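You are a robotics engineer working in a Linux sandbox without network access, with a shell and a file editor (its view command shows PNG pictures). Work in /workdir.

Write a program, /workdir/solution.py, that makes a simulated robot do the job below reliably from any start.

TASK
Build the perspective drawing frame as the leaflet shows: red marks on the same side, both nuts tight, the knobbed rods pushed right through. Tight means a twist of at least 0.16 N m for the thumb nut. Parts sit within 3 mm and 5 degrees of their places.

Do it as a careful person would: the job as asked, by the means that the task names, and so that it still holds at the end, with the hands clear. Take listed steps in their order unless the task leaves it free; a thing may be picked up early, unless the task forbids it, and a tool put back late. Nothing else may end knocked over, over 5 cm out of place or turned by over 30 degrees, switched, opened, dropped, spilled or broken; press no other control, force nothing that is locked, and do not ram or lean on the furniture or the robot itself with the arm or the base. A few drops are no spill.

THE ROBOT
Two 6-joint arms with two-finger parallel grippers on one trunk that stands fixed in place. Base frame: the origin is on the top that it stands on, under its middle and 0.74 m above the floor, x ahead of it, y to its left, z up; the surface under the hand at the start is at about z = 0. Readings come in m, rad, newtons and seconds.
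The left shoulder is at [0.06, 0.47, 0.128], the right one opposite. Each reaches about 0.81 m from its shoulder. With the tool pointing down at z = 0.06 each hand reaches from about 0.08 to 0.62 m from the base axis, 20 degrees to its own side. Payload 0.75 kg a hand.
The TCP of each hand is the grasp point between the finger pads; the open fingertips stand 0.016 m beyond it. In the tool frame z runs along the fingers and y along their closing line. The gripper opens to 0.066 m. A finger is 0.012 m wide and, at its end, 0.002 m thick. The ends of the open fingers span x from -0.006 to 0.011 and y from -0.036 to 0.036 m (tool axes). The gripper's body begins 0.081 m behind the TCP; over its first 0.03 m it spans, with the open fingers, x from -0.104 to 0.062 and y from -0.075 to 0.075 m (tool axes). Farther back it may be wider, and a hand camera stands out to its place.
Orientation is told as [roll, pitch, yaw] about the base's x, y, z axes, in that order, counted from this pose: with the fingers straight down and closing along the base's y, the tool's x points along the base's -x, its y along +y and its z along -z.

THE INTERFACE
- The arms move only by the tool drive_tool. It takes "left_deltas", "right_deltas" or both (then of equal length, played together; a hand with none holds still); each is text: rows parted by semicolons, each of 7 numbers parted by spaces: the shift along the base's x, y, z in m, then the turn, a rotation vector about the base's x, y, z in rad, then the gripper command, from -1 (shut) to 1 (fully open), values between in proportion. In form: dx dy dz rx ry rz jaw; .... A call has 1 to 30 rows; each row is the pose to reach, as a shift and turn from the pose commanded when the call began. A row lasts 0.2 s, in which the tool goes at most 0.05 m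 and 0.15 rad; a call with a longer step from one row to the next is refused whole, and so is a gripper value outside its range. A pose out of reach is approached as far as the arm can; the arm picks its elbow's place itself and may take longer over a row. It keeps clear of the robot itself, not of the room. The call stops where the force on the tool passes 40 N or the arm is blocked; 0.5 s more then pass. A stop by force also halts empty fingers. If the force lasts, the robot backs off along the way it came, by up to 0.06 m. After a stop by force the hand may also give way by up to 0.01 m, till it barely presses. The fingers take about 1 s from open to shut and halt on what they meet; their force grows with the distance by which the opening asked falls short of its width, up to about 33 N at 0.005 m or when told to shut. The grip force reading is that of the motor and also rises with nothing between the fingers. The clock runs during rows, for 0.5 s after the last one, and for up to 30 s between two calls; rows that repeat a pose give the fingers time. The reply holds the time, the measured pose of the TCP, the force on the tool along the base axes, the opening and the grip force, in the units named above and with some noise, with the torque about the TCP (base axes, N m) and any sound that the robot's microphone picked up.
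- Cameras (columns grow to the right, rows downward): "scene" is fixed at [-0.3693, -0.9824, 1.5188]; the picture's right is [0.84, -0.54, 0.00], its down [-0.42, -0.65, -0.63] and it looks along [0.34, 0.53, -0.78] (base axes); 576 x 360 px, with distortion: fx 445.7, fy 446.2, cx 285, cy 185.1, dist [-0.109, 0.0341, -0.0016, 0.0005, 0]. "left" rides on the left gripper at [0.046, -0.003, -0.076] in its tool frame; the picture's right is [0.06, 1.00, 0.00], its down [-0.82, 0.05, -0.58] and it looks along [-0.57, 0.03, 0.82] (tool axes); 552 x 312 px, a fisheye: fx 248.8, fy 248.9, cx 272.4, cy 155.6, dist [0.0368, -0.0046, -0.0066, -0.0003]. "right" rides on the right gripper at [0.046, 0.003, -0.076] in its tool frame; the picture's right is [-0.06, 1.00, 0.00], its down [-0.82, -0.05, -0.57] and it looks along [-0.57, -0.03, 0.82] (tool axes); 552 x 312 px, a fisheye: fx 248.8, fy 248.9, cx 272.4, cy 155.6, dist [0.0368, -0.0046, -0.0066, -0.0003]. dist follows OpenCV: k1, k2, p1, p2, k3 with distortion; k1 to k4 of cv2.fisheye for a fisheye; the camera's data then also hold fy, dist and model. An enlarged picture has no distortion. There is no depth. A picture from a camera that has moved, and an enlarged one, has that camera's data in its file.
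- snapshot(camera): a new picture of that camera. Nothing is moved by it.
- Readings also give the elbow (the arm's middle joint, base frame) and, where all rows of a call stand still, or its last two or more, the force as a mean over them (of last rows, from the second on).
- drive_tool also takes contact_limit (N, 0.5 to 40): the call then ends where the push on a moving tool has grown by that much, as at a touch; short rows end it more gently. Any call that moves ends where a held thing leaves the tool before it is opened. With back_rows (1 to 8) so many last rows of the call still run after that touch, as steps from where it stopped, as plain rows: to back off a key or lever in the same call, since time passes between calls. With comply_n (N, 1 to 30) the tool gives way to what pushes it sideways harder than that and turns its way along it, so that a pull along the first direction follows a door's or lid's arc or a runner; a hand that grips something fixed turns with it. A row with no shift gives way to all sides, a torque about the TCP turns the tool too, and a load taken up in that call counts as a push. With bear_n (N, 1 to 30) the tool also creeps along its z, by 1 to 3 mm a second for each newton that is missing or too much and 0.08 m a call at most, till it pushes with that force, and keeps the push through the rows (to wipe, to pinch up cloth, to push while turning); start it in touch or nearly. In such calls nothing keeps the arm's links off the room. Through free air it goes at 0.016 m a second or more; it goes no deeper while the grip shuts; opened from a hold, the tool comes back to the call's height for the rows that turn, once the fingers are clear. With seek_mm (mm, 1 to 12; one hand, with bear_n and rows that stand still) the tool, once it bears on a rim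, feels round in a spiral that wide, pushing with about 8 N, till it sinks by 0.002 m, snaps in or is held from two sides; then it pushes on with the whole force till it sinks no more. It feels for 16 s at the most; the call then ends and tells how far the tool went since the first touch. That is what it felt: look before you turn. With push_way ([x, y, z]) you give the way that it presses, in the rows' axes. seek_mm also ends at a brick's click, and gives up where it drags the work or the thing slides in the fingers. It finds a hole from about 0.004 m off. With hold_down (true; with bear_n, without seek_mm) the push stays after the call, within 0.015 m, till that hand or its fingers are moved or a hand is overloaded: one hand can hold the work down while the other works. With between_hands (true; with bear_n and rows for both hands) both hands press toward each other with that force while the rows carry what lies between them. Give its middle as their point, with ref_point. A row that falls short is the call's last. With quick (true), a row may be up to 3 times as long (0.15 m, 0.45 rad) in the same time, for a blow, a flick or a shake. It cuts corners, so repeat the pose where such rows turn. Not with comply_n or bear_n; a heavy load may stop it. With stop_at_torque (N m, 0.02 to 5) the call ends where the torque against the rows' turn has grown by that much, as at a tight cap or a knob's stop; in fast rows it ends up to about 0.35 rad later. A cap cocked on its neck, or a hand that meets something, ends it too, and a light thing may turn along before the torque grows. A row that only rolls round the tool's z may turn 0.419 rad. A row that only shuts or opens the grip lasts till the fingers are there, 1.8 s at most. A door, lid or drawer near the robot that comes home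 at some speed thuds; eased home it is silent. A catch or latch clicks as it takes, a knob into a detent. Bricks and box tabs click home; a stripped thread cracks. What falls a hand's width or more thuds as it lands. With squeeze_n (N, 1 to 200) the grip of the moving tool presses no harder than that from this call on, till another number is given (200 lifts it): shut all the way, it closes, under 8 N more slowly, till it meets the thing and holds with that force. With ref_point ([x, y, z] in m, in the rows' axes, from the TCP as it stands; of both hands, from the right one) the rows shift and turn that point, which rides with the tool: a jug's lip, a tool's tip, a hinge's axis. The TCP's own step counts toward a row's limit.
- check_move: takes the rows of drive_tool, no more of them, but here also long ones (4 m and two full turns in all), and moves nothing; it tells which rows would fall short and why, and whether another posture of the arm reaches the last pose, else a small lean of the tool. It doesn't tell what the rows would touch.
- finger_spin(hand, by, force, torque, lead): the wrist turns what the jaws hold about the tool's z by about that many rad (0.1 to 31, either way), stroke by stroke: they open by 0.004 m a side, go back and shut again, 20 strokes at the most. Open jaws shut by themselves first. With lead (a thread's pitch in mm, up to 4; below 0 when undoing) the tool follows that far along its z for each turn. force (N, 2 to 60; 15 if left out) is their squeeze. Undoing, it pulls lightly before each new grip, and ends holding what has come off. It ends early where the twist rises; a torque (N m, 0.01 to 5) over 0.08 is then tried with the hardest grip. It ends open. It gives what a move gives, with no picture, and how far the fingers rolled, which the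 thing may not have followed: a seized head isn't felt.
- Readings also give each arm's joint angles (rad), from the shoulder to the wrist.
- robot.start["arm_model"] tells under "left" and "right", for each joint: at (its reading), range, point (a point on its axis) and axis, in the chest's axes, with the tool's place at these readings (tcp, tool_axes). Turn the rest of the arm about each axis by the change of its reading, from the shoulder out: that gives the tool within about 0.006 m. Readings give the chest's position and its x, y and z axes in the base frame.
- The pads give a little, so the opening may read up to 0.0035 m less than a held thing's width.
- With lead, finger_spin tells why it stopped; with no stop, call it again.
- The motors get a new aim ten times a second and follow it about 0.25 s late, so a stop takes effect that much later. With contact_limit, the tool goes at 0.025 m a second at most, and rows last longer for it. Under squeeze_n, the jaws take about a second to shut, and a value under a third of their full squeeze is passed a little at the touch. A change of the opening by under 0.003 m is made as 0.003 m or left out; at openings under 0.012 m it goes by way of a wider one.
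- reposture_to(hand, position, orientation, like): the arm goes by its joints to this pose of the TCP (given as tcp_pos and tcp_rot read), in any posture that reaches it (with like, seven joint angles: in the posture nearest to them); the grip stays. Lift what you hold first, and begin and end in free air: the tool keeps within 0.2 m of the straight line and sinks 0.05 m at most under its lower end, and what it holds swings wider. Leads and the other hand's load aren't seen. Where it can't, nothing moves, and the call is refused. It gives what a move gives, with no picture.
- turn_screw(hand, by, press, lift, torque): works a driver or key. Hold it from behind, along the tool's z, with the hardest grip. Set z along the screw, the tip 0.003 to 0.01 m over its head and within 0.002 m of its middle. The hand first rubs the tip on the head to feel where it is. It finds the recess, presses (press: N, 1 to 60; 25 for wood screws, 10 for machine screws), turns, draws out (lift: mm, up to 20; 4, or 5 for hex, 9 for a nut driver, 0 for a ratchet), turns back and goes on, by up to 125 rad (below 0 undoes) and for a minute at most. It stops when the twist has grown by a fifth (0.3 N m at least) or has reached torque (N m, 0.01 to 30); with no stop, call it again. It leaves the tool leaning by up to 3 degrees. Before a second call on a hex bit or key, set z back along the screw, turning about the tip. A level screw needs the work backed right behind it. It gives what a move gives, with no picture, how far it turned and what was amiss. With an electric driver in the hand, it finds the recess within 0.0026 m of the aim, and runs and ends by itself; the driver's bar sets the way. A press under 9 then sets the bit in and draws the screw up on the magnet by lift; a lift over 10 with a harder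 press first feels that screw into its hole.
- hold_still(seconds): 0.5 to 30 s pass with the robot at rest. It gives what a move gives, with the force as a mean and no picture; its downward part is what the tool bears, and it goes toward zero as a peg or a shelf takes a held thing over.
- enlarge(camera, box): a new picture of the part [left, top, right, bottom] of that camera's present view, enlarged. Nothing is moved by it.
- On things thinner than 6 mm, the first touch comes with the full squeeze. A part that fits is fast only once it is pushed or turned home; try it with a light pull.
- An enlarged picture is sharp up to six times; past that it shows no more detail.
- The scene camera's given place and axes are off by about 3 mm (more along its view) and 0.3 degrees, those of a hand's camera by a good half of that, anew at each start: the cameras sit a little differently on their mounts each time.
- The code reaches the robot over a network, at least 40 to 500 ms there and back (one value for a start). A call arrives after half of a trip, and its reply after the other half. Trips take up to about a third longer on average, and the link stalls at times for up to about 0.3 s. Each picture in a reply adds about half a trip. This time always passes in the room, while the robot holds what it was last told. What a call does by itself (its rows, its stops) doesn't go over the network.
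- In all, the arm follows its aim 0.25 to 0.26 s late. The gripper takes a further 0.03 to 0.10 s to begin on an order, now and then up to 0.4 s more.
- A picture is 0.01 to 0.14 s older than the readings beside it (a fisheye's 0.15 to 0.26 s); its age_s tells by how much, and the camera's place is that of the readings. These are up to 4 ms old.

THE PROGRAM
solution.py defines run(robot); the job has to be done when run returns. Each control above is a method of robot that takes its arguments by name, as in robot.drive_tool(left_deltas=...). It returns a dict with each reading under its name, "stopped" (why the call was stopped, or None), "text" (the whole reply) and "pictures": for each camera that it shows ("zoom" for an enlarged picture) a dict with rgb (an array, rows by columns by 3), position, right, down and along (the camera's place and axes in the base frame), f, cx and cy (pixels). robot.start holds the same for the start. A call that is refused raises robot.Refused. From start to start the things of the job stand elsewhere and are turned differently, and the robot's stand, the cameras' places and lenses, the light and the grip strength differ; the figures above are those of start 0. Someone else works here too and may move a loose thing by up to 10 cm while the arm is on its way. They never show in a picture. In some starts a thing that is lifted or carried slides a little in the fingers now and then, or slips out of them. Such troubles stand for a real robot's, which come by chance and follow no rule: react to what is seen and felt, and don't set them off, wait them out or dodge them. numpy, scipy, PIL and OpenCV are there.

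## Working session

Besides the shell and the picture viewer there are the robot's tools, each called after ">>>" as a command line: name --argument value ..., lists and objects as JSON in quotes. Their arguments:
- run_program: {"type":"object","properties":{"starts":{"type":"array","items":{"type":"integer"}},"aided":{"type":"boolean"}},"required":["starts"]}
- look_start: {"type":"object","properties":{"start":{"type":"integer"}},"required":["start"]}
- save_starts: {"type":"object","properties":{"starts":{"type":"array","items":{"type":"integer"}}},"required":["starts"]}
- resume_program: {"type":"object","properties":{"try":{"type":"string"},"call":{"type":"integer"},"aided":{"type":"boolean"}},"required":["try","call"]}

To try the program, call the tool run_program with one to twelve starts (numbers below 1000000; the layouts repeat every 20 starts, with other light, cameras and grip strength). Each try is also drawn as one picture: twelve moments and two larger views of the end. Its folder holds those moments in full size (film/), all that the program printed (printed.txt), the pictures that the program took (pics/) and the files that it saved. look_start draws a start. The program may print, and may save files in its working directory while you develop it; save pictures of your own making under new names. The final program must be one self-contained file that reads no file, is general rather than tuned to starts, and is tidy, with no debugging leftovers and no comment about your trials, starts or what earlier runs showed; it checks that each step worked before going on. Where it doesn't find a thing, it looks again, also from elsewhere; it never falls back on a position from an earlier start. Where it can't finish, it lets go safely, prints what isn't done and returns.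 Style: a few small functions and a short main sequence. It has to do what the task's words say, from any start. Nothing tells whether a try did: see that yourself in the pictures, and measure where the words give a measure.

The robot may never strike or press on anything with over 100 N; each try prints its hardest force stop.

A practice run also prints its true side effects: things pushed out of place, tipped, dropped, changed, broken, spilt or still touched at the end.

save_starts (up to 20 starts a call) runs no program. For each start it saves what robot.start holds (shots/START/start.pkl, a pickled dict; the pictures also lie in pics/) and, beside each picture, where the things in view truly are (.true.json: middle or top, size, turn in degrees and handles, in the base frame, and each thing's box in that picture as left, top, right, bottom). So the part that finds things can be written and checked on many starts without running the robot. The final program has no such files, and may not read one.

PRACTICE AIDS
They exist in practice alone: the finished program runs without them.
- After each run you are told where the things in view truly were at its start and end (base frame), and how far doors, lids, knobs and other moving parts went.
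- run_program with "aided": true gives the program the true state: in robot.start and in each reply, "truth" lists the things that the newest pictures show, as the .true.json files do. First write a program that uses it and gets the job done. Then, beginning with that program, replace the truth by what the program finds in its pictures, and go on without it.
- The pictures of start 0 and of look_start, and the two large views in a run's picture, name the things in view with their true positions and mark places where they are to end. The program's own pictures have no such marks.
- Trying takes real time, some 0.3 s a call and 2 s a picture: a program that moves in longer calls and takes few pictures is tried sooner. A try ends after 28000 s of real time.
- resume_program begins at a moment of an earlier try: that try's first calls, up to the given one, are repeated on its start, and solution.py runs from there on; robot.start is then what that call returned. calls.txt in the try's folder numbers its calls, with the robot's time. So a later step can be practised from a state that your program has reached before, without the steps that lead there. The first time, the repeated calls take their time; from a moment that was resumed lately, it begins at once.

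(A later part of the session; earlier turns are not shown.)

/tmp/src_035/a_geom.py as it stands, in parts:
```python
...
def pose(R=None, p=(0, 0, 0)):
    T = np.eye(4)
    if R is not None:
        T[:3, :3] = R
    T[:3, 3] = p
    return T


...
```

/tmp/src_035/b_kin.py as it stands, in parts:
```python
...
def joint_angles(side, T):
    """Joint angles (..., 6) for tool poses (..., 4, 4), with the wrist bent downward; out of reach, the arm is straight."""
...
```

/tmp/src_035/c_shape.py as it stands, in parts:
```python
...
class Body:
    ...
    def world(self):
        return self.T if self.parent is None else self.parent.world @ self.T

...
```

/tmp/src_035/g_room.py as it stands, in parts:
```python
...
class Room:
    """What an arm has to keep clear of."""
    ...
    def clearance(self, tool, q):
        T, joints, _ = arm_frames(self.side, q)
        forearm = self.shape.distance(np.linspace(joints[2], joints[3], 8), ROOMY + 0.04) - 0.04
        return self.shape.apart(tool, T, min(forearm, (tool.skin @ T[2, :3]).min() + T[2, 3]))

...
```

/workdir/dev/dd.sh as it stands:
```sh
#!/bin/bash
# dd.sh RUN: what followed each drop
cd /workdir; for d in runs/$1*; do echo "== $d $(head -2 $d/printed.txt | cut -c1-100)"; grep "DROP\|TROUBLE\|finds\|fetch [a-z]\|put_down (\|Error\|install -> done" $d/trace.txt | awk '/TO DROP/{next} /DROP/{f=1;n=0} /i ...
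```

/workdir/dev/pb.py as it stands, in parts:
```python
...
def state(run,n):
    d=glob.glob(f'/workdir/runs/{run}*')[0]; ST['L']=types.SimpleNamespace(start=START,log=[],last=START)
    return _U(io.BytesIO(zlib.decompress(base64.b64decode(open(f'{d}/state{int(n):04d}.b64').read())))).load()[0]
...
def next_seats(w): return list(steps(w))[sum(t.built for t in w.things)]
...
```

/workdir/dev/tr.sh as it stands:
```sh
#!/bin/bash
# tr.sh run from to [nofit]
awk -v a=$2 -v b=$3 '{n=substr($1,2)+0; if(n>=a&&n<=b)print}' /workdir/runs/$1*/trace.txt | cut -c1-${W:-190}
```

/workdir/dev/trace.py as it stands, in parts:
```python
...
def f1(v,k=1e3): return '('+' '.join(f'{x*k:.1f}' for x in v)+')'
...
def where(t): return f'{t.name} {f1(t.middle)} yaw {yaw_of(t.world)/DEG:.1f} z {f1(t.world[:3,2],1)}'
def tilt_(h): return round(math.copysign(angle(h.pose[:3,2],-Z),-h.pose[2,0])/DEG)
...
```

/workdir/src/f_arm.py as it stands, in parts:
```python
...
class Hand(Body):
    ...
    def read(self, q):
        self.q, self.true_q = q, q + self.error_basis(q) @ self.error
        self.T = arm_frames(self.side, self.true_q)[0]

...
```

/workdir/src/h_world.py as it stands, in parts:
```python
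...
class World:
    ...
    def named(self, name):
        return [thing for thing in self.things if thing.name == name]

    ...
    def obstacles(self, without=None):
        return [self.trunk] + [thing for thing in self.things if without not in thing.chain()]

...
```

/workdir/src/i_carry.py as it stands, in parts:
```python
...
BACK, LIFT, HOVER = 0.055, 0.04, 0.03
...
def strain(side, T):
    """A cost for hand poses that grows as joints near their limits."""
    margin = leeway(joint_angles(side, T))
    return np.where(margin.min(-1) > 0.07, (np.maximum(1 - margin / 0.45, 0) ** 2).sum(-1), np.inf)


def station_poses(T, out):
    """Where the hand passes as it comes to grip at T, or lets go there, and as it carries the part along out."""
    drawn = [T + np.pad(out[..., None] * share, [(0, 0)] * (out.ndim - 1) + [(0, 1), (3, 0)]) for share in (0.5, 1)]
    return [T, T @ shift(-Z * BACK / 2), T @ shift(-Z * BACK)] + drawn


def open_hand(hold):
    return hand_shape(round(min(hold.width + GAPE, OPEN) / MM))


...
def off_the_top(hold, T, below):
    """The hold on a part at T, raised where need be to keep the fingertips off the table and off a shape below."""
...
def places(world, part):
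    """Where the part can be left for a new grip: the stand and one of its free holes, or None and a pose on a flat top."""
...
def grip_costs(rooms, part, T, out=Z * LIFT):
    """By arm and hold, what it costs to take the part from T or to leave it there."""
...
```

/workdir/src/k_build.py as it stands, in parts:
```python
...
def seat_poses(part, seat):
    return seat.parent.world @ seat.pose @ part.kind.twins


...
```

>>> run_program --starts '[368,369,370,371,372,373,374,375]' --aided true

```text
start 368: the program ran to its end; ended at 4187 s after 1547 calls; force stops 0; side effects: none; picture: runs/039_start368/film.png
truly, at the start (base frame, m): weighted base board middle [0.371, -0.044, 0.019], turned 10.0 degrees; drilled upright middle [0.404, 0.27, 0.09], turned -91.0 degrees; drilled upright middle [0.403, 0.205, 0.09], turned -91.0 degrees; plain grid rod middle [0.332, 0.274, 0.085], turned -91.0 degrees; plain grid rod middle [0.332, 0.229, 0.085], turned -91.0 degrees; plain grid rod middle [0.331, 0.184, 0.085], turned -91.0 degrees; sight post middle [0.182, 0.154, 0.031], turned -60.0 degrees; peep sight middle [0.332, 0.136, 0.043], turned -91.0 degrees; knobbed grid rod middle [0.315, -0.37, 0.02], turned 176.0 degrees; knobbed grid rod middle [0.365, -0.373, 0.02], turned 176.0 degrees; head rail middle [0.219, -0.334, 0.008], turned -79.0 degrees; thumb nut middle [0.477, -0.239, 0.009], turned -95.0 degrees; thumb nut middle [0.605, -0.367, 0.009], turned -73.0 degrees; drilled stand middle [0.368, 0.2, 0.015], turned -91.0 degrees; notched rest middle [0.34, -0.368, 0.012], turned -93.0 degrees; leaflet middle [0.651, -0.052, 0.133], turned -91.0 degrees
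truly, at the end (base frame, m): weighted base board middle [0.18, 0.003, 0.019], turned -80.0 degrees; drilled upright middle [0.26, -0.075, 0.097], turned -82.0 degrees; drilled upright middle [0.228, 0.104, 0.097], turned -83.0 degrees; plain grid rod middle [0.261, -0.023, 0.092], turned -19.0 degrees; plain grid rod middle [0.247, 0.056, 0.092], turned -20.0 degrees; plain grid rod middle [0.254, 0.016, 0.092], turned -81.0 degrees; sight post middle [0.106, -0.01, 0.042], turned 100.0 degrees; peep sight middle [0.324, 0.081, 0.024], turned 88.0 degrees; knobbed grid rod middle [0.245, 0.009, 0.076], turned -170.0 degrees; knobbed grid rod middle [0.245, 0.009, 0.116], turned -170.0 degrees; head rail middle [0.248, 0.014, 0.165], turned -79.0 degrees; thumb nut middle [0.228, 0.104, 0.181], turned 162.0 degrees; thumb nut middle [0.26, -0.075, 0.181], turned -44.0 degrees; notched rest middle [0.339, -0.368, 0.012], turned -93.0 degrees; drilled stand middle [0.366, 0.203, 0.015], turned -92.0 degrees
Not done: lost: peep sight

start 369: the program ran to its end; ended at 2508 s after 993 calls; force stops 0; side effects: none; picture: runs/039_start369/film.png
truly, at the start (base frame, m): weighted base board middle [0.308, 0.022, 0.019], turned -98.0 degrees; drilled upright middle [0.42, 0.358, 0.09], turned -107.0 degrees; drilled upright middle [0.401, 0.296, 0.09], turned -107.0 degrees; plain grid rod middle [0.352, 0.382, 0.085], turned -107.0 degrees; plain grid rod middle [0.339, 0.339, 0.085], turned -107.0 degrees; plain grid rod middle [0.326, 0.295, 0.085], turned -107.0 degrees; sight post middle [0.145, 0.29, 0.031], turned -136.0 degrees; peep sight middle [0.314, 0.249, 0.043], turned -107.0 degrees; knobbed grid rod middle [0.29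, -0.267, 0.02], turned 174.0 degrees; knobbed grid rod middle [0.34, -0.272, 0.02], turned 174.0 degrees; head rail middle [0.102, -0.236, 0.008], turned -101.0 degrees; thumb nut middle [0.42, -0.163, 0.009], turned 69.0 degrees; thumb nut middle [0.51, -0.153, 0.009], turned 147.0 degrees; notched rest middle [0.315, -0.266, 0.012], turned -96.0 degrees; drilled stand middle [0.366, 0.301, 0.015], turned -107.0 degrees; leaflet middle [0.592, 0.096, 0.133], turned -87.0 degrees
truly, at the end (base frame, m): weighted base board middle [0.207, 0.024, 0.019], turned -87.0 degrees; drilled upright middle [0.277, -0.063, 0.097], turned -88.0 degrees; drilled upright middle [0.267, 0.118, 0.097], turned -89.0 degrees; plain grid rod middle [0.284, -0.012, 0.092], turned -88.0 degrees; plain grid rod middle [0.282, 0.027, 0.092], turned -62.0 degrees; plain grid rod middle [0.279, 0.068, 0.092], turned -87.0 degrees; sight post middle [0.132, 0.02, 0.042], turned 93.0 degrees; peep sight middle [0.132, 0.02, 0.085], turned 93.0 degrees; knobbed grid rod middle [0.272, 0.022, 0.076], turned -177.0 degrees; knobbed grid rod middle [0.272, 0.022, 0.116], turned 3.0 degrees; head rail middle [0.275, 0.027, 0.165], turned -87.0 degrees; thumb nut middle [0.277, -0.063, 0.181], turned 120.0 degrees; thumb nut middle [0.267, 0.118, 0.181], turned -26.0 degrees; notched rest middle [0.315, -0.266, 0.012], turned -96.0 degrees; drilled stand middle [0.364, 0.301, 0.015], turned -107.0 degrees

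start 370: the program ran to its end; ended at 3256 s after 1316 calls; force stops 0; side effects: none; picture: runs/039_start370/film.png
truly, at the start (base frame, m): weighted base board middle [0.252, 0.072, 0.019], turned 21.0 degrees; drilled upright middle [0.288, 0.39, 0.09], turned -120.0 degrees; drilled upright middle [0.255, 0.334, 0.09], turned -120.0 degrees; plain grid rod middle [0.231, 0.425, 0.085], turned -126.0 degrees; plain grid rod middle [0.205, 0.39, 0.085], turned -120.0 degrees; plain grid rod middle [0.182, 0.351, 0.085], turned -120.0 degrees; sight post middle [0.383, 0.476, 0.031], turned -2.0 degrees; peep sight middle [0.16, 0.308, 0.043], turned -120.0 degrees; knobbed grid rod middle [0.384, -0.234, 0.02], turned 165.0 degrees; knobbed grid rod middle [0.432, -0.247, 0.02], turned 165.0 degrees; head rail middle [0.163, -0.239, 0.008], turned 49.0 degrees; thumb nut middle [0.451, 0.078, 0.009], turned 93.0 degrees; thumb nut middle [0.504, -0.227, 0.009], turned -98.0 degrees; drilled stand middle [0.223, 0.347, 0.015], turned -120.0 degrees; notched rest middle [0.409, -0.238, 0.012], turned -105.0 degrees; leaflet middle [0.615, 0.1, 0.133], turned -91.0 degrees
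truly, at the end (base frame, m): weighted base board middle [0.213, 0.023, 0.019], turned -85.0 degrees; drilled upright middle [0.285, -0.062, 0.097], turned -86.0 degrees; drilled upright middle [0.27, 0.119, 0.097], turned -88.0 degrees; plain grid rod middle [0.29, -0.01, 0.092], turned -91.0 degrees; plain grid rod middle [0.287, 0.029, 0.092], turned -86.0 degrees; plain grid rod middle [0.284, 0.069, 0.092], turned 10.0 degrees; sight post middle [0.138, 0.018, 0.042], turned -86.0 degrees; peep sight middle [0.138, 0.018, 0.085], turned 94.0 degrees; knobbed grid rod middle [0.278, 0.024, 0.116], turned -175.0 degrees; knobbed grid rod middle [0.278, 0.023, 0.076], turned -176.0 degrees; head rail middle [0.281, 0.029, 0.165], turned -85.0 degrees; thumb nut middle [0.27, 0.119, 0.181], turned -167.0 degrees; thumb nut middle [0.285, -0.062, 0.181], turned -52.0 degrees; drilled stand middle [0.221, 0.348, 0.015], turned -120.0 degrees; notched rest middle [0.407, -0.237, 0.012], turned -105.0 degrees
Not done: the fingers missed the peep sight

start 371: the program ran to its end; ended at 1872 s after 625 calls; force stops 0; side effects: none; picture: runs/039_start371/film.png
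truly, at the start (base frame, m): weighted base board middle [0.238, 0.032, 0.019], turned -104.0 degrees; drilled upright middle [0.316, 0.365, 0.09], turned -89.0 degrees; drilled upright middle [0.318, 0.3, 0.09], turned -89.0 degrees; plain grid rod middle [0.244, 0.366, 0.085], turned -89.0 degrees; plain grid rod middle [0.245, 0.321, 0.085], turned -89.0 degrees; plain grid rod middle [0.246, 0.276, 0.085], turned -89.0 degrees; sight post middle [0.245, 0.43, 0.031], turned 161.0 degrees; peep sight middle [0.249, 0.228, 0.043], turned -89.0 degrees; knobbed grid rod middle [0.339, -0.29, 0.02], turned -179.0 degrees; knobbed grid rod middle [0.389, -0.289, 0.02], turned -179.0 degrees; head rail middle [0.189, -0.325, 0.008], turned 104.0 degrees; thumb nut middle [0.418, -0.053, 0.009], turned 118.0 degrees; thumb nut middle [0.469, -0.167, 0.009], turned -167.0 degrees; drilled stand middle [0.283, 0.294, 0.015], turned -89.0 degrees; notched rest middle [0.364, -0.286, 0.012], turned -88.0 degrees; leaflet middle [0.56, 0.119, 0.133], turned -91.0 degrees
truly, at the end (base frame, m): weighted base board middle [0.212, 0.036, 0.019], turned -92.0 degrees; drilled upright middle [0.251, -0.058, 0.118], turned -33.0 degrees; drilled upright middle [0.279, 0.128, 0.098], turned -92.0 degrees; plain grid rod middle [0.285, 0.033, 0.092], turned -92.0 degrees; plain grid rod middle [0.285, -0.007, 0.092], turned -93.0 degrees; plain grid rod middle [0.285, 0.077, 0.092], turned -91.0 degrees; sight post middle [0.245, 0.43, 0.031], turned 161.0 degrees; peep sight middle [0.249, 0.228, 0.043], turned -88.0 degrees; knobbed grid rod middle [0.339, -0.29, 0.02], turned -179.0 degrees; knobbed grid rod middle [0.389, -0.289, 0.02], turned -179.0 degrees; head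 rail middle [0.259, 0.042, 0.177], turned -105.0 degrees; thumb nut middle [0.414, -0.052, 0.009], turned 126.0 degrees; thumb nut middle [0.226, -0.041, 0.203], turned -30.0 degrees; drilled stand middle [0.282, 0.294, 0.015], turned -88.0 degrees; notched rest middle [0.364, -0.286, 0.012], turned -88.0 degrees
Not done: the nut or its seat cannot be seen

start 372: the program ran to its end; ended at 1266 s after 439 calls; force stops 0; side effects: none; picture: runs/039_start372/film.png
truly, at the start (base frame, m): weighted base board middle [0.331, -0.044, 0.019], turned -5.0 degrees; drilled upright middle [0.242, 0.326, 0.09], turned -59.0 degrees; drilled upright middle [0.276, 0.271, 0.09], turned -59.0 degrees; plain grid rod middle [0.179, 0.291, 0.085], turned -59.0 degrees; plain grid rod middle [0.202, 0.253, 0.085], turned -59.0 degrees; plain grid rod middle [0.225, 0.215, 0.085], turned -59.0 degrees; sight post middle [0.422, 0.343, 0.031], turned 24.0 degrees; peep sight middle [0.252, 0.175, 0.043], turned -59.0 degrees; knobbed grid rod middle [0.366, -0.337, 0.02], turned -168.0 degrees; knobbed grid rod middle [0.415, -0.326, 0.02], turned -168.0 degrees; head rail middle [0.089, -0.267, 0.008], turned -66.0 degrees; thumb nut middle [0.483, -0.22, 0.009], turned 176.0 degrees; thumb nut middle [0.494, -0.324, 0.009], turned -108.0 degrees; drilled stand middle [0.248, 0.248, 0.015], turned -59.0 degrees; notched rest middle [0.39, -0.328, 0.012], turned -78.0 degrees; leaflet middle [0.631, -0.023, 0.133], turned -93.0 degrees
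truly, at the end (base frame, m): weighted base board middle [0.228, -0.012, 0.019], turned -96.0 degrees; drilled upright middle [0.282, -0.109, 0.097], turned -96.0 degrees; drilled upright middle [0.302, 0.072, 0.097], turned -96.0 degrees; plain grid rod middle [0.218, 0.197, 0.032], turned -59.0 degrees; plain grid rod middle [0.302, -0.017, 0.092], turned -29.0 degrees; plain grid rod middle [0.297, -0.057, 0.092], turned 61.0 degrees; sight post middle [0.422, 0.343, 0.031], turned 24.0 degrees; peep sight middle [0.252, 0.175, 0.043], turned -58.0 degrees; knobbed grid rod middle [0.366, -0.337, 0.02], turned -168.0 degrees; knobbed grid rod middle [0.415, -0.326, 0.02], turned -168.0 degrees; head rail middle [0.089, -0.267, 0.008], turned -66.0 degrees; thumb nut middle [0.494, -0.324, 0.009], turned -108.0 degrees; drilled stand middle [0.248, 0.248, 0.015], turned -58.0 degrees; notched rest middle [0.39, -0.328, 0.012], turned -78.0 degrees
Not done: no way is found to bring a rod to its seat

start 373: the program ran to its end; ended at 2520 s after 1131 calls; force stops 0; side effects: none; picture: runs/039_start373/film.png
truly, at the start (base frame, m): weighted base board middle [0.27, 0.011, 0.019], turned 172.0 degrees; drilled upright middle [0.336, 0.346, 0.09], turned -108.0 degrees; drilled upright middle [0.316, 0.284, 0.09], turned -108.0 degrees; plain grid rod middle [0.268, 0.371, 0.085], turned -108.0 degrees; plain grid rod middle [0.254, 0.328, 0.085], turned -108.0 degrees; plain grid rod middle [0.241, 0.285, 0.085], turned -108.0 degrees; sight post middle [0.402, 0.378, 0.031], turned 137.0 degrees; peep sight middle [0.228, 0.238, 0.043], turned -108.0 degrees; knobbed grid rod middle [0.292, -0.264, 0.02], turned 178.0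 degrees; knobbed grid rod middle [0.342, -0.265, 0.02], turned 178.0 degrees; head rail middle [0.122, -0.273, 0.008], turned 22.0 degrees; thumb nut middle [0.381, -0.138, 0.009], turned -91.0 degrees; thumb nut middle [0.436, -0.231, 0.009], turned 177.0 degrees; notched rest middle [0.317, -0.262, 0.012], turned -92.0 degrees; drilled stand middle [0.281, 0.29, 0.015], turned -108.0 degrees; leaflet middle [0.555, 0.032, 0.133], turned -83.0 degrees
truly, at the end (base frame, m): weighted base board middle [0.199, 0.038, 0.019], turned -100.0 degrees; drilled upright middle [0.247, -0.063, 0.097], turned -101.0 degrees; drilled upright middle [0.278, 0.116, 0.097], turned -103.0 degrees; plain grid rod middle [0.28, 0.065, 0.092], turned 80.0 degrees; plain grid rod middle [0.272, 0.025, 0.092], turned -103.0 degrees; plain grid rod middle [0.265, -0.015, 0.092], turned -100.0 degrees; sight post middle [0.124, 0.051, 0.042], turned -100.0 degrees; peep sight middle [0.124, 0.051, 0.085], turned -100.0 degrees; knobbed grid rod middle [0.262, 0.021, 0.076], turned 170.0 degrees; knobbed grid rod middle [0.262, 0.022, 0.116], turned 170.0 degrees; head rail middle [0.266, 0.026, 0.165], turned -100.0 degrees; thumb nut middle [0.247, -0.063, 0.181], turned -39.0 degrees; thumb nut middle [0.278, 0.116, 0.181], turned -97.0 degrees; drilled stand middle [0.279, 0.291, 0.015], turned -108.0 degrees; notched rest middle [0.315, -0.261, 0.012], turned -92.0 degrees

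start 374: the program ran to its end; ended at 488 s after 159 calls; force stops 1, the hardest at 43 N; side effects: df upright1 is still touched; picture: runs/039_start374/film.png
truly, at the start (base frame, m): weighted base board middle [0.189, 0.087, 0.019], turned -94.0 degrees; drilled upright middle [0.47, 0.31, 0.09], turned -96.0 degrees; drilled upright middle [0.462, 0.246, 0.09], turned -96.0 degrees; plain grid rod middle [0.398, 0.321, 0.085], turned -96.0 degrees; plain grid rod middle [0.393, 0.277, 0.085], turned -96.0 degrees; plain grid rod middle [0.388, 0.232, 0.085], turned -96.0 degrees; sight post middle [0.42, 0.384, 0.031], turned -177.0 degrees; peep sight middle [0.385, 0.184, 0.043], turned -96.0 degrees; knobbed grid rod middle [0.369, -0.232, 0.02], turned 166.0 degrees; knobbed grid rod middle [0.418, -0.244, 0.02], turned 166.0 degrees; head rail middle [0.228, -0.236, 0.008], turned 116.0 degrees; thumb nut middle [0.469, 0.046, 0.009], turned -76.0 degrees; thumb nut middle [0.517, -0.167, 0.009], turned 119.0 degrees; drilled stand middle [0.427, 0.245, 0.015], turned -96.0 degrees; notched rest middle [0.394, -0.235, 0.012], turned -104.0 degrees; leaflet middle [0.618, 0.11, 0.133], turned -92.0 degrees
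truly, at the end (base frame, m): weighted base board middle [0.213, 0.019, 0.019], turned -88.0 degrees; drilled upright middle [0.281, -0.069, 0.097], turned -88.0 degrees; drilled upright middle [0.276, 0.115, 0.152], turned -88.0 degrees; plain grid rod middle [0.398, 0.321, 0.085], turned -96.0 degrees; plain grid rod middle [0.393, 0.277, 0.085], turned -96.0 degrees; plain grid rod middle [0.388, 0.232, 0.085], turned -96.0 degrees; sight post middle [0.42, 0.384, 0.031], turned -177.0 degrees; peep sight middle [0.385, 0.184, 0.043], turned -96.0 degrees; knobbed grid rod middle [0.369, -0.232, 0.02], turned 166.0 degrees; knobbed grid rod middle [0.418, -0.244, 0.02], turned 166.0 degrees; head rail middle [0.228, -0.236, 0.008], turned 116.0 degrees; thumb nut middle [0.469, 0.046, 0.009], turned -76.0 degrees; thumb nut middle [0.517, -0.167, 0.009], turned 119.0 degrees; drilled stand middle [0.427, 0.245, 0.015], turned -96.0 degrees; leaflet middle [0.618, 0.11, 0.133], turned -92.0 degrees; notched rest middle [0.394, -0.235, 0.012], turned -104.0 degrees
Not done: the upright cannot be brought to its seat as it is held
The hand is not clear: no place is found for the upright

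start 375: the program ran to its end; ended at 1280 s after 451 calls; force stops 0; side effects: df rail is still touched; df nut1 is still touched; picture: runs/039_start375/film.png
truly, at the start (base frame, m): weighted base board middle [0.205, 0.03, 0.019], turned -90.0 degrees; drilled upright middle [0.318, 0.339, 0.09], turned -127.0 degrees; drilled upright middle [0.279, 0.287, 0.09], turned -127.0 degrees; plain grid rod middle [0.263, 0.385, 0.085], turned -127.0 degrees; plain grid rod middle [0.235, 0.349, 0.085], turned -127.0 degrees; plain grid rod middle [0.208, 0.313, 0.085], turned -127.0 degrees; sight post middle [0.348, 0.417, 0.008], turned -29.0 degrees; peep sight middle [0.181, 0.274, 0.043], turned -127.0 degrees; knobbed grid rod middle [0.18, -0.216, 0.02], turned 157.0 degrees; knobbed grid rod middle [0.227, -0.235, 0.02], turned 157.0 degrees; head rail middle [0.036, -0.248, 0.008], turned 61.0 degrees; thumb nut middle [0.343, 0.005, 0.009], turned 93.0 degrees; thumb nut middle [0.342, -0.225, 0.009], turned 147.0 degrees; leaflet middle [0.489, 0.045, 0.133], turned -90.0 degrees; drilled stand middle [0.248, 0.304, 0.015], turned -127.0 degrees; notched rest middle [0.205, -0.223, 0.012], turned -112.0 degrees
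truly, at the end (base frame, m): weighted base board middle [0.205, 0.03, 0.019], turned -90.0 degrees; drilled upright middle [0.27, -0.059, 0.121], turned -34.0 degrees; drilled upright middle [0.27, 0.124, 0.098], turned -90.0 degrees; plain grid rod middle [0.28, 0.03, 0.092], turned -91.0 degrees; plain grid rod middle [0.28, 0.072, 0.092], turned -87.0 degrees; plain grid rod middle [0.28, -0.01, 0.092], turned -90.0 degrees; sight post middle [0.348, 0.417, 0.008], turned -29.0 degrees; peep sight middle [0.181, 0.274, 0.043], turned -127.0 degrees; knobbed grid rod middle [0.18, -0.216, 0.02], turned 157.0 degrees; knobbed grid rod middle [0.227, -0.235, 0.02], turned 157.0 degrees; head rail middle [0.274, 0.036, 0.178], turned -90.0 degrees; thumb nut middle [0.348, -0.079, 0.009], turned 41.0 degrees; thumb nut middle [0.268, -0.055, 0.214], turned -113.0 degrees; leaflet middle [0.489, 0.045, 0.133], turned -90.0 degrees; notched rest middle [0.205, -0.223, 0.012], turned -112.0 degrees; drilled stand middle [0.248, 0.305, 0.015], turned -127.0 degrees
Not done: the nut cannot be brought to its seat as it is held
The hand is not clear: no place is found for the nut
```

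```bash
cd /workdir; N=7 dev/dd.sh 039_start37[145]
```

```text
== runs/039_start371 Not done: the nut or its seat cannot be seen
[169] DROP rail (249 -132.1 212.3)
[193] finds -> rail (249 -140.4 5.8) z (0.0 0.0 1.0)
[211] finds -> rail (250 -140.2 6.0) z (0.0 0.0 1.0)
[212] fetch rail (250 -140.2 6.0) z (0.0 0.0 1.0) by right tilt -12 w 34 cost 4.1
[221] put_down (130 -150.0 0.0)
[229] fetch rail (129 -150.5 8.0) z (0.0 0.0 1.0) by right tilt -12 w 34 cost 2.2
[251 ok
[261] DROP nut (272 -57.7 221.2)
[289] finds -> nut (271 -57.9 186.9) z (0.0 -0.0 1.0)
[315] finds -> nut (274 -58.2 187.7) z (-0.0 0.0 1.0)
[316] fetch nut (274 -58.2 187.7) z (-0.0 0.0 1.0) by right tilt 0 w 24 cost 1.1
[360] T install the nut is not where it was
[392] finds -> board NOT FOUND
[405] finds -> nut NOT FOUND
== runs/039_start374 Not done: the upright cannot be brought to its seat as it is held
The hand is not clear: no place is found for the upright
[95] DROP upright (283 111.7 142.9)
[118] finds -> upright (285 39.2 48.8) z (0.0 -1.0 0.0)
[135] finds -> upright (286 38.9 48.5) z (0.0 -1.0 0.0)
[136] fetch upright (286 38.9 48.5) z (0.0 -1.0 0.0) by left tilt -90 w 26 cost 13.4
[157] T press_home the left arm was stopped: stopped in row 6 (left hand): the force on the tool passed its li
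[159] T install the left arm was stopped: stopped in row 6 (left hand): the force on the tool passed its limit
== runs/039_start375 Not done: the nut cannot be brought to its seat as it is held
The hand is not clear: no place is found for the nut
[89] DROP upright (281 177.6 138.1)
[108] finds -> upright (270 149.5 47.6) z (-0.1 -1.0 0.0)
[129] finds -> upright (270 149.4 49.3) z (-0.1 -1.0 0.0)
[130] fetch upright (270 149.4 49.3) z (-0.1 -1.0 0.0) by left tilt 60 w 26 cost 10.0
[153] fetch upright (316 341.1 80.7) z (-0.0 -0.0 1.0) by left tilt 0 w 26 cost 0.0
[174 ok
[281] DROP nut (269 -56.7 221.5)
[309] finds -> nut (269 -59.6 186.3) z (0.0 -0.0 1.0)
[336] finds -> nut (270 -58.1 186.2) z (-0.0 -0.0 1.0)
[337] fetch nut (270 -58.1 186.2) z (-0.0 -0.0 1.0) by right tilt 0 w 24 cost 1.3
[447] T install the nut does not go into its seat
[448] T recover no place is found for the nut
[449] T install the nut cannot be brought to its seat as it is held
```

```bash
cd /workdir; W=170 dev/tr.sh 039_start374 143 159 | grep -v "fit@" | cut -c1-175; N=12 dev/dd.sh 039_start368;  N=12 dev/dd.sh 039_start370
```

```text
[144 454s]    l n14 to (286.9 19.6 56.2) miss (0.7 0.6 -0.5)(0.1 0.4 0.4) F(-0.2 -1.6 2.4) op 43.9 sag(-0 -1 -0 1 3 2) 
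[145 455s] fetch -> opening 25.8
[146 458s]    l n7 to (288.1 20.1 94.5) miss (-0.3 1.2 -1.7)(0.2 -0.0 -0.4) F(-0.9 0.2 -2.8) op 25.8 sag(-1 -0 -2 3 4 2) 
[148 468s]    l n37 to (282.3 118.1 160.4) miss (1.6 1.2 1.6)(-0.1 -0.2 -0.1) F(1.0 -0.8 1.3) op 25.8 sag(1 1 0 1 0 -0) 
[149 468s] look -> True off (-0.8 0.4 54.7)(-0.6 -0.2 -0.2)
[150 472s]    l n9 to (281.9 117.3 134.2) miss (-0.9 -1.4 0.8)(-0.3 -0.1 -0.0) F(1.8 -0.7 1.7) op 25.8 sag(0 0 1 -3 -1 -1) 
[151 474s]    l n8 to (281.9 117.3 134.2) miss (0.5 -0.1 0.0)(-0.3 -0.2 0.1) F(2.2 0.7 2.0) op 25.8 sag(0 -0 1 -5 -3 0) 
[152 474s] look -> True off (0.0 0.7 28.1)(0.1 -0.2 0.1)
[153 477s]    l n8 to (281.9 117.3 134.2) miss (-1.2 -0.3 -0.4)(0.1 -0.1 -0.3) F(0.3 0.0 -0.2) op 25.8 sag(-0 -0 0 -5 -4 -2) 
[154 477s] look -> True off (-0.3 -1.0 27.5)(0.0 0.3 -1.1)
[155 482s]    l n14 to (282.0 117.4 125.4) miss (-0.3 0.4 -0.4)(0.1 0.2 0.2) F(0.7 -0.6 2.1) op 25.8 push 
[155 482s] peck -> upright aside (0.0 0.0) True (-0.6 -0.6 18.6)
[155 482s] enter -> 24 True (-0.6 -0.6 18.6)
[157 484s]    resume l (0.0 0.0 0.3)(-0.0 0.0 -0.0)  
[157 484s]    l n5 to (282.0 117.4 106.4) miss (1.3 2.5 9.9)(-0.9 0.6 0.1) F(0.3 0.0 -1.3) op 25.8 push stopped in row 6 (left hand): the force on the tool passed its lim
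[157 484s] TROUBLE in press_home the left arm was stopped: stopped in row 6 (left hand): the force on the tool passed its limit at 43 N (the readings are from after the s
[157 484s] back_out (-1.1 0.4 10.0)
[158 486s]    l n1 to (283.2 119.9 116.3) miss (-0.1 0.0 0.1)(-0.1 0.0 -0.0) F(-0.2 0.5 0.1) op 25.8 push 
[159 488s]    l n7 to (283.1 119.9 160.1) miss (-0.2 -0.1 0.7)(-0.4 0.0 0.0) F(-0.6 -0.1 -4.3) op 25.8 push 
[159 488s] TROUBLE in install the left arm was stopped: stopped in row 6 (left hand): the force on the tool passed its limit at 43 N (the readings are from after the stop
[159 488s] recover keep=False
[159 488s] TROUBLE in recover no place is found for the upright
[159 488s] recover keep=True
[159 488s] install ===== upright
[159 488s] TROUBLE in install the upright cannot be brought to its seat as it is held
[159 488s] recover keep=False
[159 488s] TROUBLE in recover no place is found for the upright
[159 488s] recover keep=True
[159 488s] install ===== upright
[159 488s] TROUBLE in install the upright cannot be brought to its seat as it is held
[159 488s] cpu 163.098106545
== runs/039_start368 Not done: lost: peep sight
[223] DROP rod (288 100.0 195.0)
[250] finds -> rod (266 40.6 35.8) z (0.5 0.8 0.0)
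[269] finds -> rod (265 43.0 35.9) z (0.5 0.8 -0.0)
[270] fetch rod (265 43.0 35.9) z (0.5 0.8 -0.0) by left tilt -75 w 5 cost 10.7
[279] T fetch the fingers missed the rod
[307] fetch rod (264 47.4 37.3) z (0.5 0.8 0.0) by left tilt -75 w 5 cost 10.6
[332 ok
[676] DROP nut (474 -240.1 97.9)
[696] fetch nut (476 -241.9 9.0) z (-0.0 0.0 1.0) by right tilt 0 w 24 cost 2.1
[704] put_down (150 -24.7 25.0)
[712] fetch nut (149 -26.2 33.9) z (0.0 0.0 1.0) by left tilt 0 w 24 cost 2.1
[813 ok
[920] DROP knobbed rod (316 -281.4 104.3)
[944] finds -> knobbed rod (322 -278.2 21.6) z (0.1 -1.0 -0.0)
[962] finds -> knobbed rod (321 -277.0 20.9) z (0.1 -1.0 -0.0)
[963] fetch knobbed rod (321 -277.0 20.9) z (0.1 -1.0 -0.0) by right tilt -53 w 15 cost 3.3
[1030 ok
[1064] DROP peep sight (326 118.5 105.9)
[1091] finds -> peep sight (329 76.3 16.1) z (-0.1 -0.9 0.3)
[1114] finds -> peep sight NOT FOUND
[1150] finds -> peep sight NOT FOUND
[1178] finds -> peep sight (328 76.7 14.4) z (0.0 1.0 0.2)
[1205] finds -> peep sight NOT FOUND
[1235] finds -> peep sight NOT FOUND
[1263] finds -> peep sight (328 72.3 15.6) z (0.0 1.0 0.3)
[1282] finds -> peep sight (329 75.2 14.7) z (-0.1 -0.9 0.3)
[1283] T install no way is found to bring a peep sight to its seat
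[1318] finds -> peep sight NOT FOUND
[1346] finds -> peep sight (329 76.9 12.3) z (0.0 1.0 0.3)
== runs/039_start370 Not done: the fingers missed the peep sight
[568] DROP nut (403 69.9 113.1)
[594] finds -> nut (359 133.0 14.4) z (-0.3 1.0 0.0)
[614] finds -> nut (360 132.0 11.5) z (-0.3 1.0 -0.1)
[615] fetch nut (360 132.0 11.5) z (-0.3 1.0 -0.1) by left tilt -45 w 24 cost 10.5
[624] put_down (189 -0.3 25.0)
[632] fetch nut (190 0.1 33.9) z (0.0 0.0 1.0) by left tilt 0 w 24 cost 2.1
[731 ok
[810] DROP knobbed rod (359 -253.7 71.4)
[835] fetch knobbed rod (375 -257.9 30.3) z (-0.2 -1.0 0.1) by right tilt -45 w 15 cost 2.2
[911 ok
[921] DROP post (304 104.6 264.8)
[948] finds -> post (447 64.5 8.4) z (-1.0 0.0 -0.0)
[967] finds -> post (446 66.2 9.8) z (-1.0 0.1 -0.0)
[968] fetch post (446 66.2 9.8) z (-1.0 0.1 -0.0) by left tilt -75 w 16 cost 11.8
[977] put_down (199 34.8 36.0)
[984] fetch post (188 25.8 36.0) z (-0.7 -0.7 0.0) by right tilt 45 w 16 cost 8.4
[1007 ok
[1017] DROP peep sight (138 15.5 133.5)
[1035] finds -> peep sight NOT FOUND
[1063] T finds no place is found to look from
[1093] finds -> peep sight (275 -561.2 56.1) z (1.0 0.1 0.2)
[1110] finds -> peep sight (225 -568.3 35.8) z (1.0 0.0 0.3)
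[1112] finds -> rest NOT FOUND
[1139] fetch peep sight (225 -573.7 37.0) z (1.0 0.0 0.3) by right tilt 24 w 5 cost 1.5
[1143] T fetch the peep sight is not where it was
[1174] T finds no place is found to look from
[1205] finds -> peep sight (267 -566.6 50.1) z (1.0 0.0 0.2)
[1222] finds -> peep sight (217 -570.3 32.6) z (-1.0 0.0 0.3)
[1224] finds -> rest NOT FOUND
```

```bash
cd /workdir; ls runs/039_start374/film | tr '\n' ' '; python3 -c "
import cv2,glob
F=sorted(glob.glob('runs/039_start374/film/*'))
im=cv2.imread('runs/039_start374/film.png'); print(im.shape); h=im.shape[0]; cv2.imwrite('v/a.png',cv2.resize(im[int(h*0.58):],None,fx=0.7,fy=0.7,interpolation=cv2.INTER_AREA))"
```

```text
00_0s.png 01_18s.png 02_36s.png 03_89s.png 04_141s.png 05_176s.png 06_205s.png 07_243s.png 08_291s.png 09_361s.png 10_430s.png 11_488s.png (1000, 1280, 3)
```

View /workdir/v/a.png

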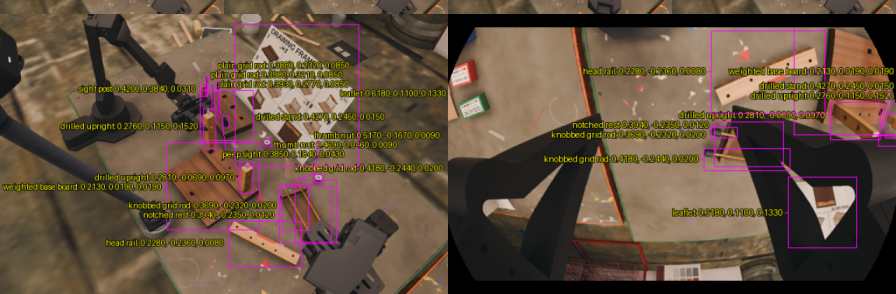

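```bash
cd /workdir/dev; N=8 ./dd.sh 039_start372 | head -9; ls ../runs/039_start372 ../runs/039_start368 | grep state | tr -d 'state.b' | cut -c1-4 | tr '\n' ' '; cat > t2.py <<'EOF'
exec(open('/workdir/dev/pb.py').read())
for a in sys.argv[1:]:
    w=state(*a.split(':')); name,*seats=next_seats(w); part=min((t for t in w.named(name) if not t.built),key=lambda t:(t.parent is not None,t is not w.in_work))
    print(a,where(part),part.T[:3,:3].round(2).tolist())
    for arm in w.arms:
        room=Room(arm.side,w.obstacles(part)); out=[]
        for h in part.kind.holds+part.kind.spare_holds:
            h=off_the_top(h,part.T,room.shape); T=part.T@h.pose
            if T[2,2]>-0.5 or abs(T[2,1])>0.5: continue
            P=station_poses(T,Z*LIFT); s=sum(strain(arm.side,p) for p in P)
            c=[room.clearance(open_hand(h),joint_angles(arm.side,p)) for p in P]; k=np.argmin(c)
            who=min(w.obstacles(part),key=lambda b:Room(arm.side,[b]).clearance(open_hand(h),joint_angles(arm.side,P[k]))).name[:3]
            if s<np.inf: out.append(f"{h.pose[2,3]*1e3:.0f}/{tilt_(h)}:{c[k]*1e3:.1f}{who}")
        print('  ',arm.side,*out)
EOF
python3 t2.py 039_start372:$(ls ../runs/039_start372 | grep state | tail -1 | cut -c6-9) 039_start368:1283
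```

```text
== runs/039_start372 Not done: no way is found to bring a rod to its seat
[184] DROP rod (283 257.4 180.4)
[204] finds -> rod (219 201.7 27.1) z (-0.9 -0.5 -0.0)
[222] finds -> rod (218 197.5 33.1) z (0.9 0.5 -0.0)
[223] fetch rod (225 219.6 85.0) z (0.0 0.0 1.0) by left tilt 16 w 5 cost 0.6
[247 ok
0038 0118 0143 0167 0191 0215 0270 0307 0333 0381 0435 0472 0494 0667 0696 0813 0911 0963 1031 1055 1283 1366 1456 0039 0132 0155 0176 0223 0248 0272 0321 0351 0380 0409 0438 039_start372:0438 rod (219.2 199.6 32.6) yaw -161.0 z (0.9 0.5 -0.0) NO WAY 23s
039_start368:1283 peep sight (329.3 75.2 14.7) yaw -65.7 z (-0.1 -0.9 0.3) NO WAY 1s
039_start372:0438 rod (219.2 199.6 32.6) yaw -161.0 z (0.9 0.5 -0.0) [[-0.01, -0.51, 0.86], [-0.0, 0.86, 0.51], [-1.0, 0.0, -0.01]]
   left 135/32:-19.4pos 110/32:-16.9pos 140/-75:2.5sta 136/-90:2.5sta 110/-75:2.5sta 106/-90:-4.0pee 39/60:7.1pee 33/90:22.0rob 26/120:22.0rob 32/-60:7.7pee 25/-90:22.0rob 19/-120:19.9rob 64/60:-6.7pee 58/90:9.2sta 51/120:9.9sta 57/-60:-1.3pee 50/-90:10.0sta 44/-120:9.1sta 89/60:-5.8pee 83/90:-3.5pee 76/120:2.5sta 82/-60:-5.8pee 75/-90:1.4pee 69/-120:2.5sta 114/60:2.1sta 108/90:-4.1pee 101/120:-5.2pee 107/-60:2.1sta 100/-90:-5.1pee 94/-120:-5.2pee 139/60:2.5sta 133/90:2.5sta 126/120:-3.5pee 132/-60:2.5sta 125/-90:2.5sta 119/-120:-5.4pee
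   right
039_start368:1283 peep sight (329.3 75.2 14.7) yaw -65.7 z (-0.1 -0.9 0.3) [[0.14, 0.98, -0.14], [-0.31, -0.09, -0.95], [-0.94, 0.18, 0.3]]
   left 52/45:-27.1rai 50/70:-16.5rod 47/-45:-25.6rai 42/-70:-16.5rod
   right 50/16:-34.1rai 50/24:-38.6rai 50/32:-38.1rai 52/45:-27.1rai 50/70:-16.5rod 47/-45:-25.6rai 42/-70:-16.5rod
```

```bash
cd /workdir/dev; cat > /tmp/t4.py <<'EOF'
A=__import__('sys').argv.pop()
exec(open('/workdir/dev/pb.py').read())
w=state(*A.split(':')); name,*seats=next_seats(w); part=min((t for t in w.named(name) if not t.built),key=lambda t:(t.parent is not None,t is not w.in_work))
rooms=[Room(a.side,w.obstacles(part)) for a in w.arms]; H=part.kind.holds+part.kind.spare_holds
def show(c): return sorted({f"{'lr'[a]}{H[k].pose[2,3]*1e3:.0f}/{tilt_(H[k])}" for a,k in np.argwhere(c<np.inf) if abs(tilt_(H[k]))>35})
print('seat',show(grip_costs(rooms,part,seat_poses(part,seats[0])[0],Z*0.054)))
for n,(parent,T) in enumerate(places(w,part)):
    if parent: print('stand',show(grip_costs(rooms,part,parent.world@T)))
    elif n<6: print('flat',f1(T[:3,3]),show(grip_costs(rooms,part,T))[:30])
print(n)
EOF
python3 /tmp/t4.py 039_start372:0438
```

```text
seat []
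stand []
stand []
stand []
flat (134.2 -56.0 27.5) ['l100/-90', 'l101/120', 'l106/-90', 'l119/-120', 'l125/-90', 'l126/120', 'l25/-90', 'l32/-60', 'l33/90', 'l50/-90', 'l51/120', 'l58/90', 'l69/-120', 'l75/-90', 'l76/120', 'l83/90', 'l94/-120', 'r100/-90', 'r101/120', 'r106/-90', 'r119/-120', 'r125/-90', 'r126/120', 'r19/-120', 'r25/-90', 'r26/120', 'r32/-60', 'r33/90', 'r44/-120', 'r50/-90']
flat (190.2 -79.0 27.5) ['l100/-90', 'l106/-90', 'l107/-60', 'l108/90', 'l110/-75', 'l114/60', 'l119/-120', 'l125/-90', 'l126/120', 'l132/-60', 'l133/90', 'l136/-90', 'l139/60', 'l140/-75', 'l25/-90', 'l32/-60', 'l33/90', 'l39/60', 'l50/-90', 'l57/-60', 'l58/90', 'l64/60', 'l75/-90', 'l82/-60', 'l83/90', 'l89/60', 'r100/-90', 'r101/120', 'r106/-90', 'r108/90']
flat (245.8 56.0 27.5) ['l100/-90', 'l106/-90', 'l107/-60', 'l108/90', 'l110/-75', 'l114/60', 'l125/-90', 'l126/120', 'l133/90', 'l136/-90', 'l140/-75', 'l32/-60', 'l33/90', 'l39/60', 'l57/-60', 'l58/90', 'l64/60', 'l75/-90', 'l82/-60', 'l83/90', 'l89/60', 'r100/-90', 'r106/-90', 'r107/-60', 'r108/90', 'r110/-75', 'r114/60', 'r125/-90', 'r126/120', 'r132/-60']
75
```

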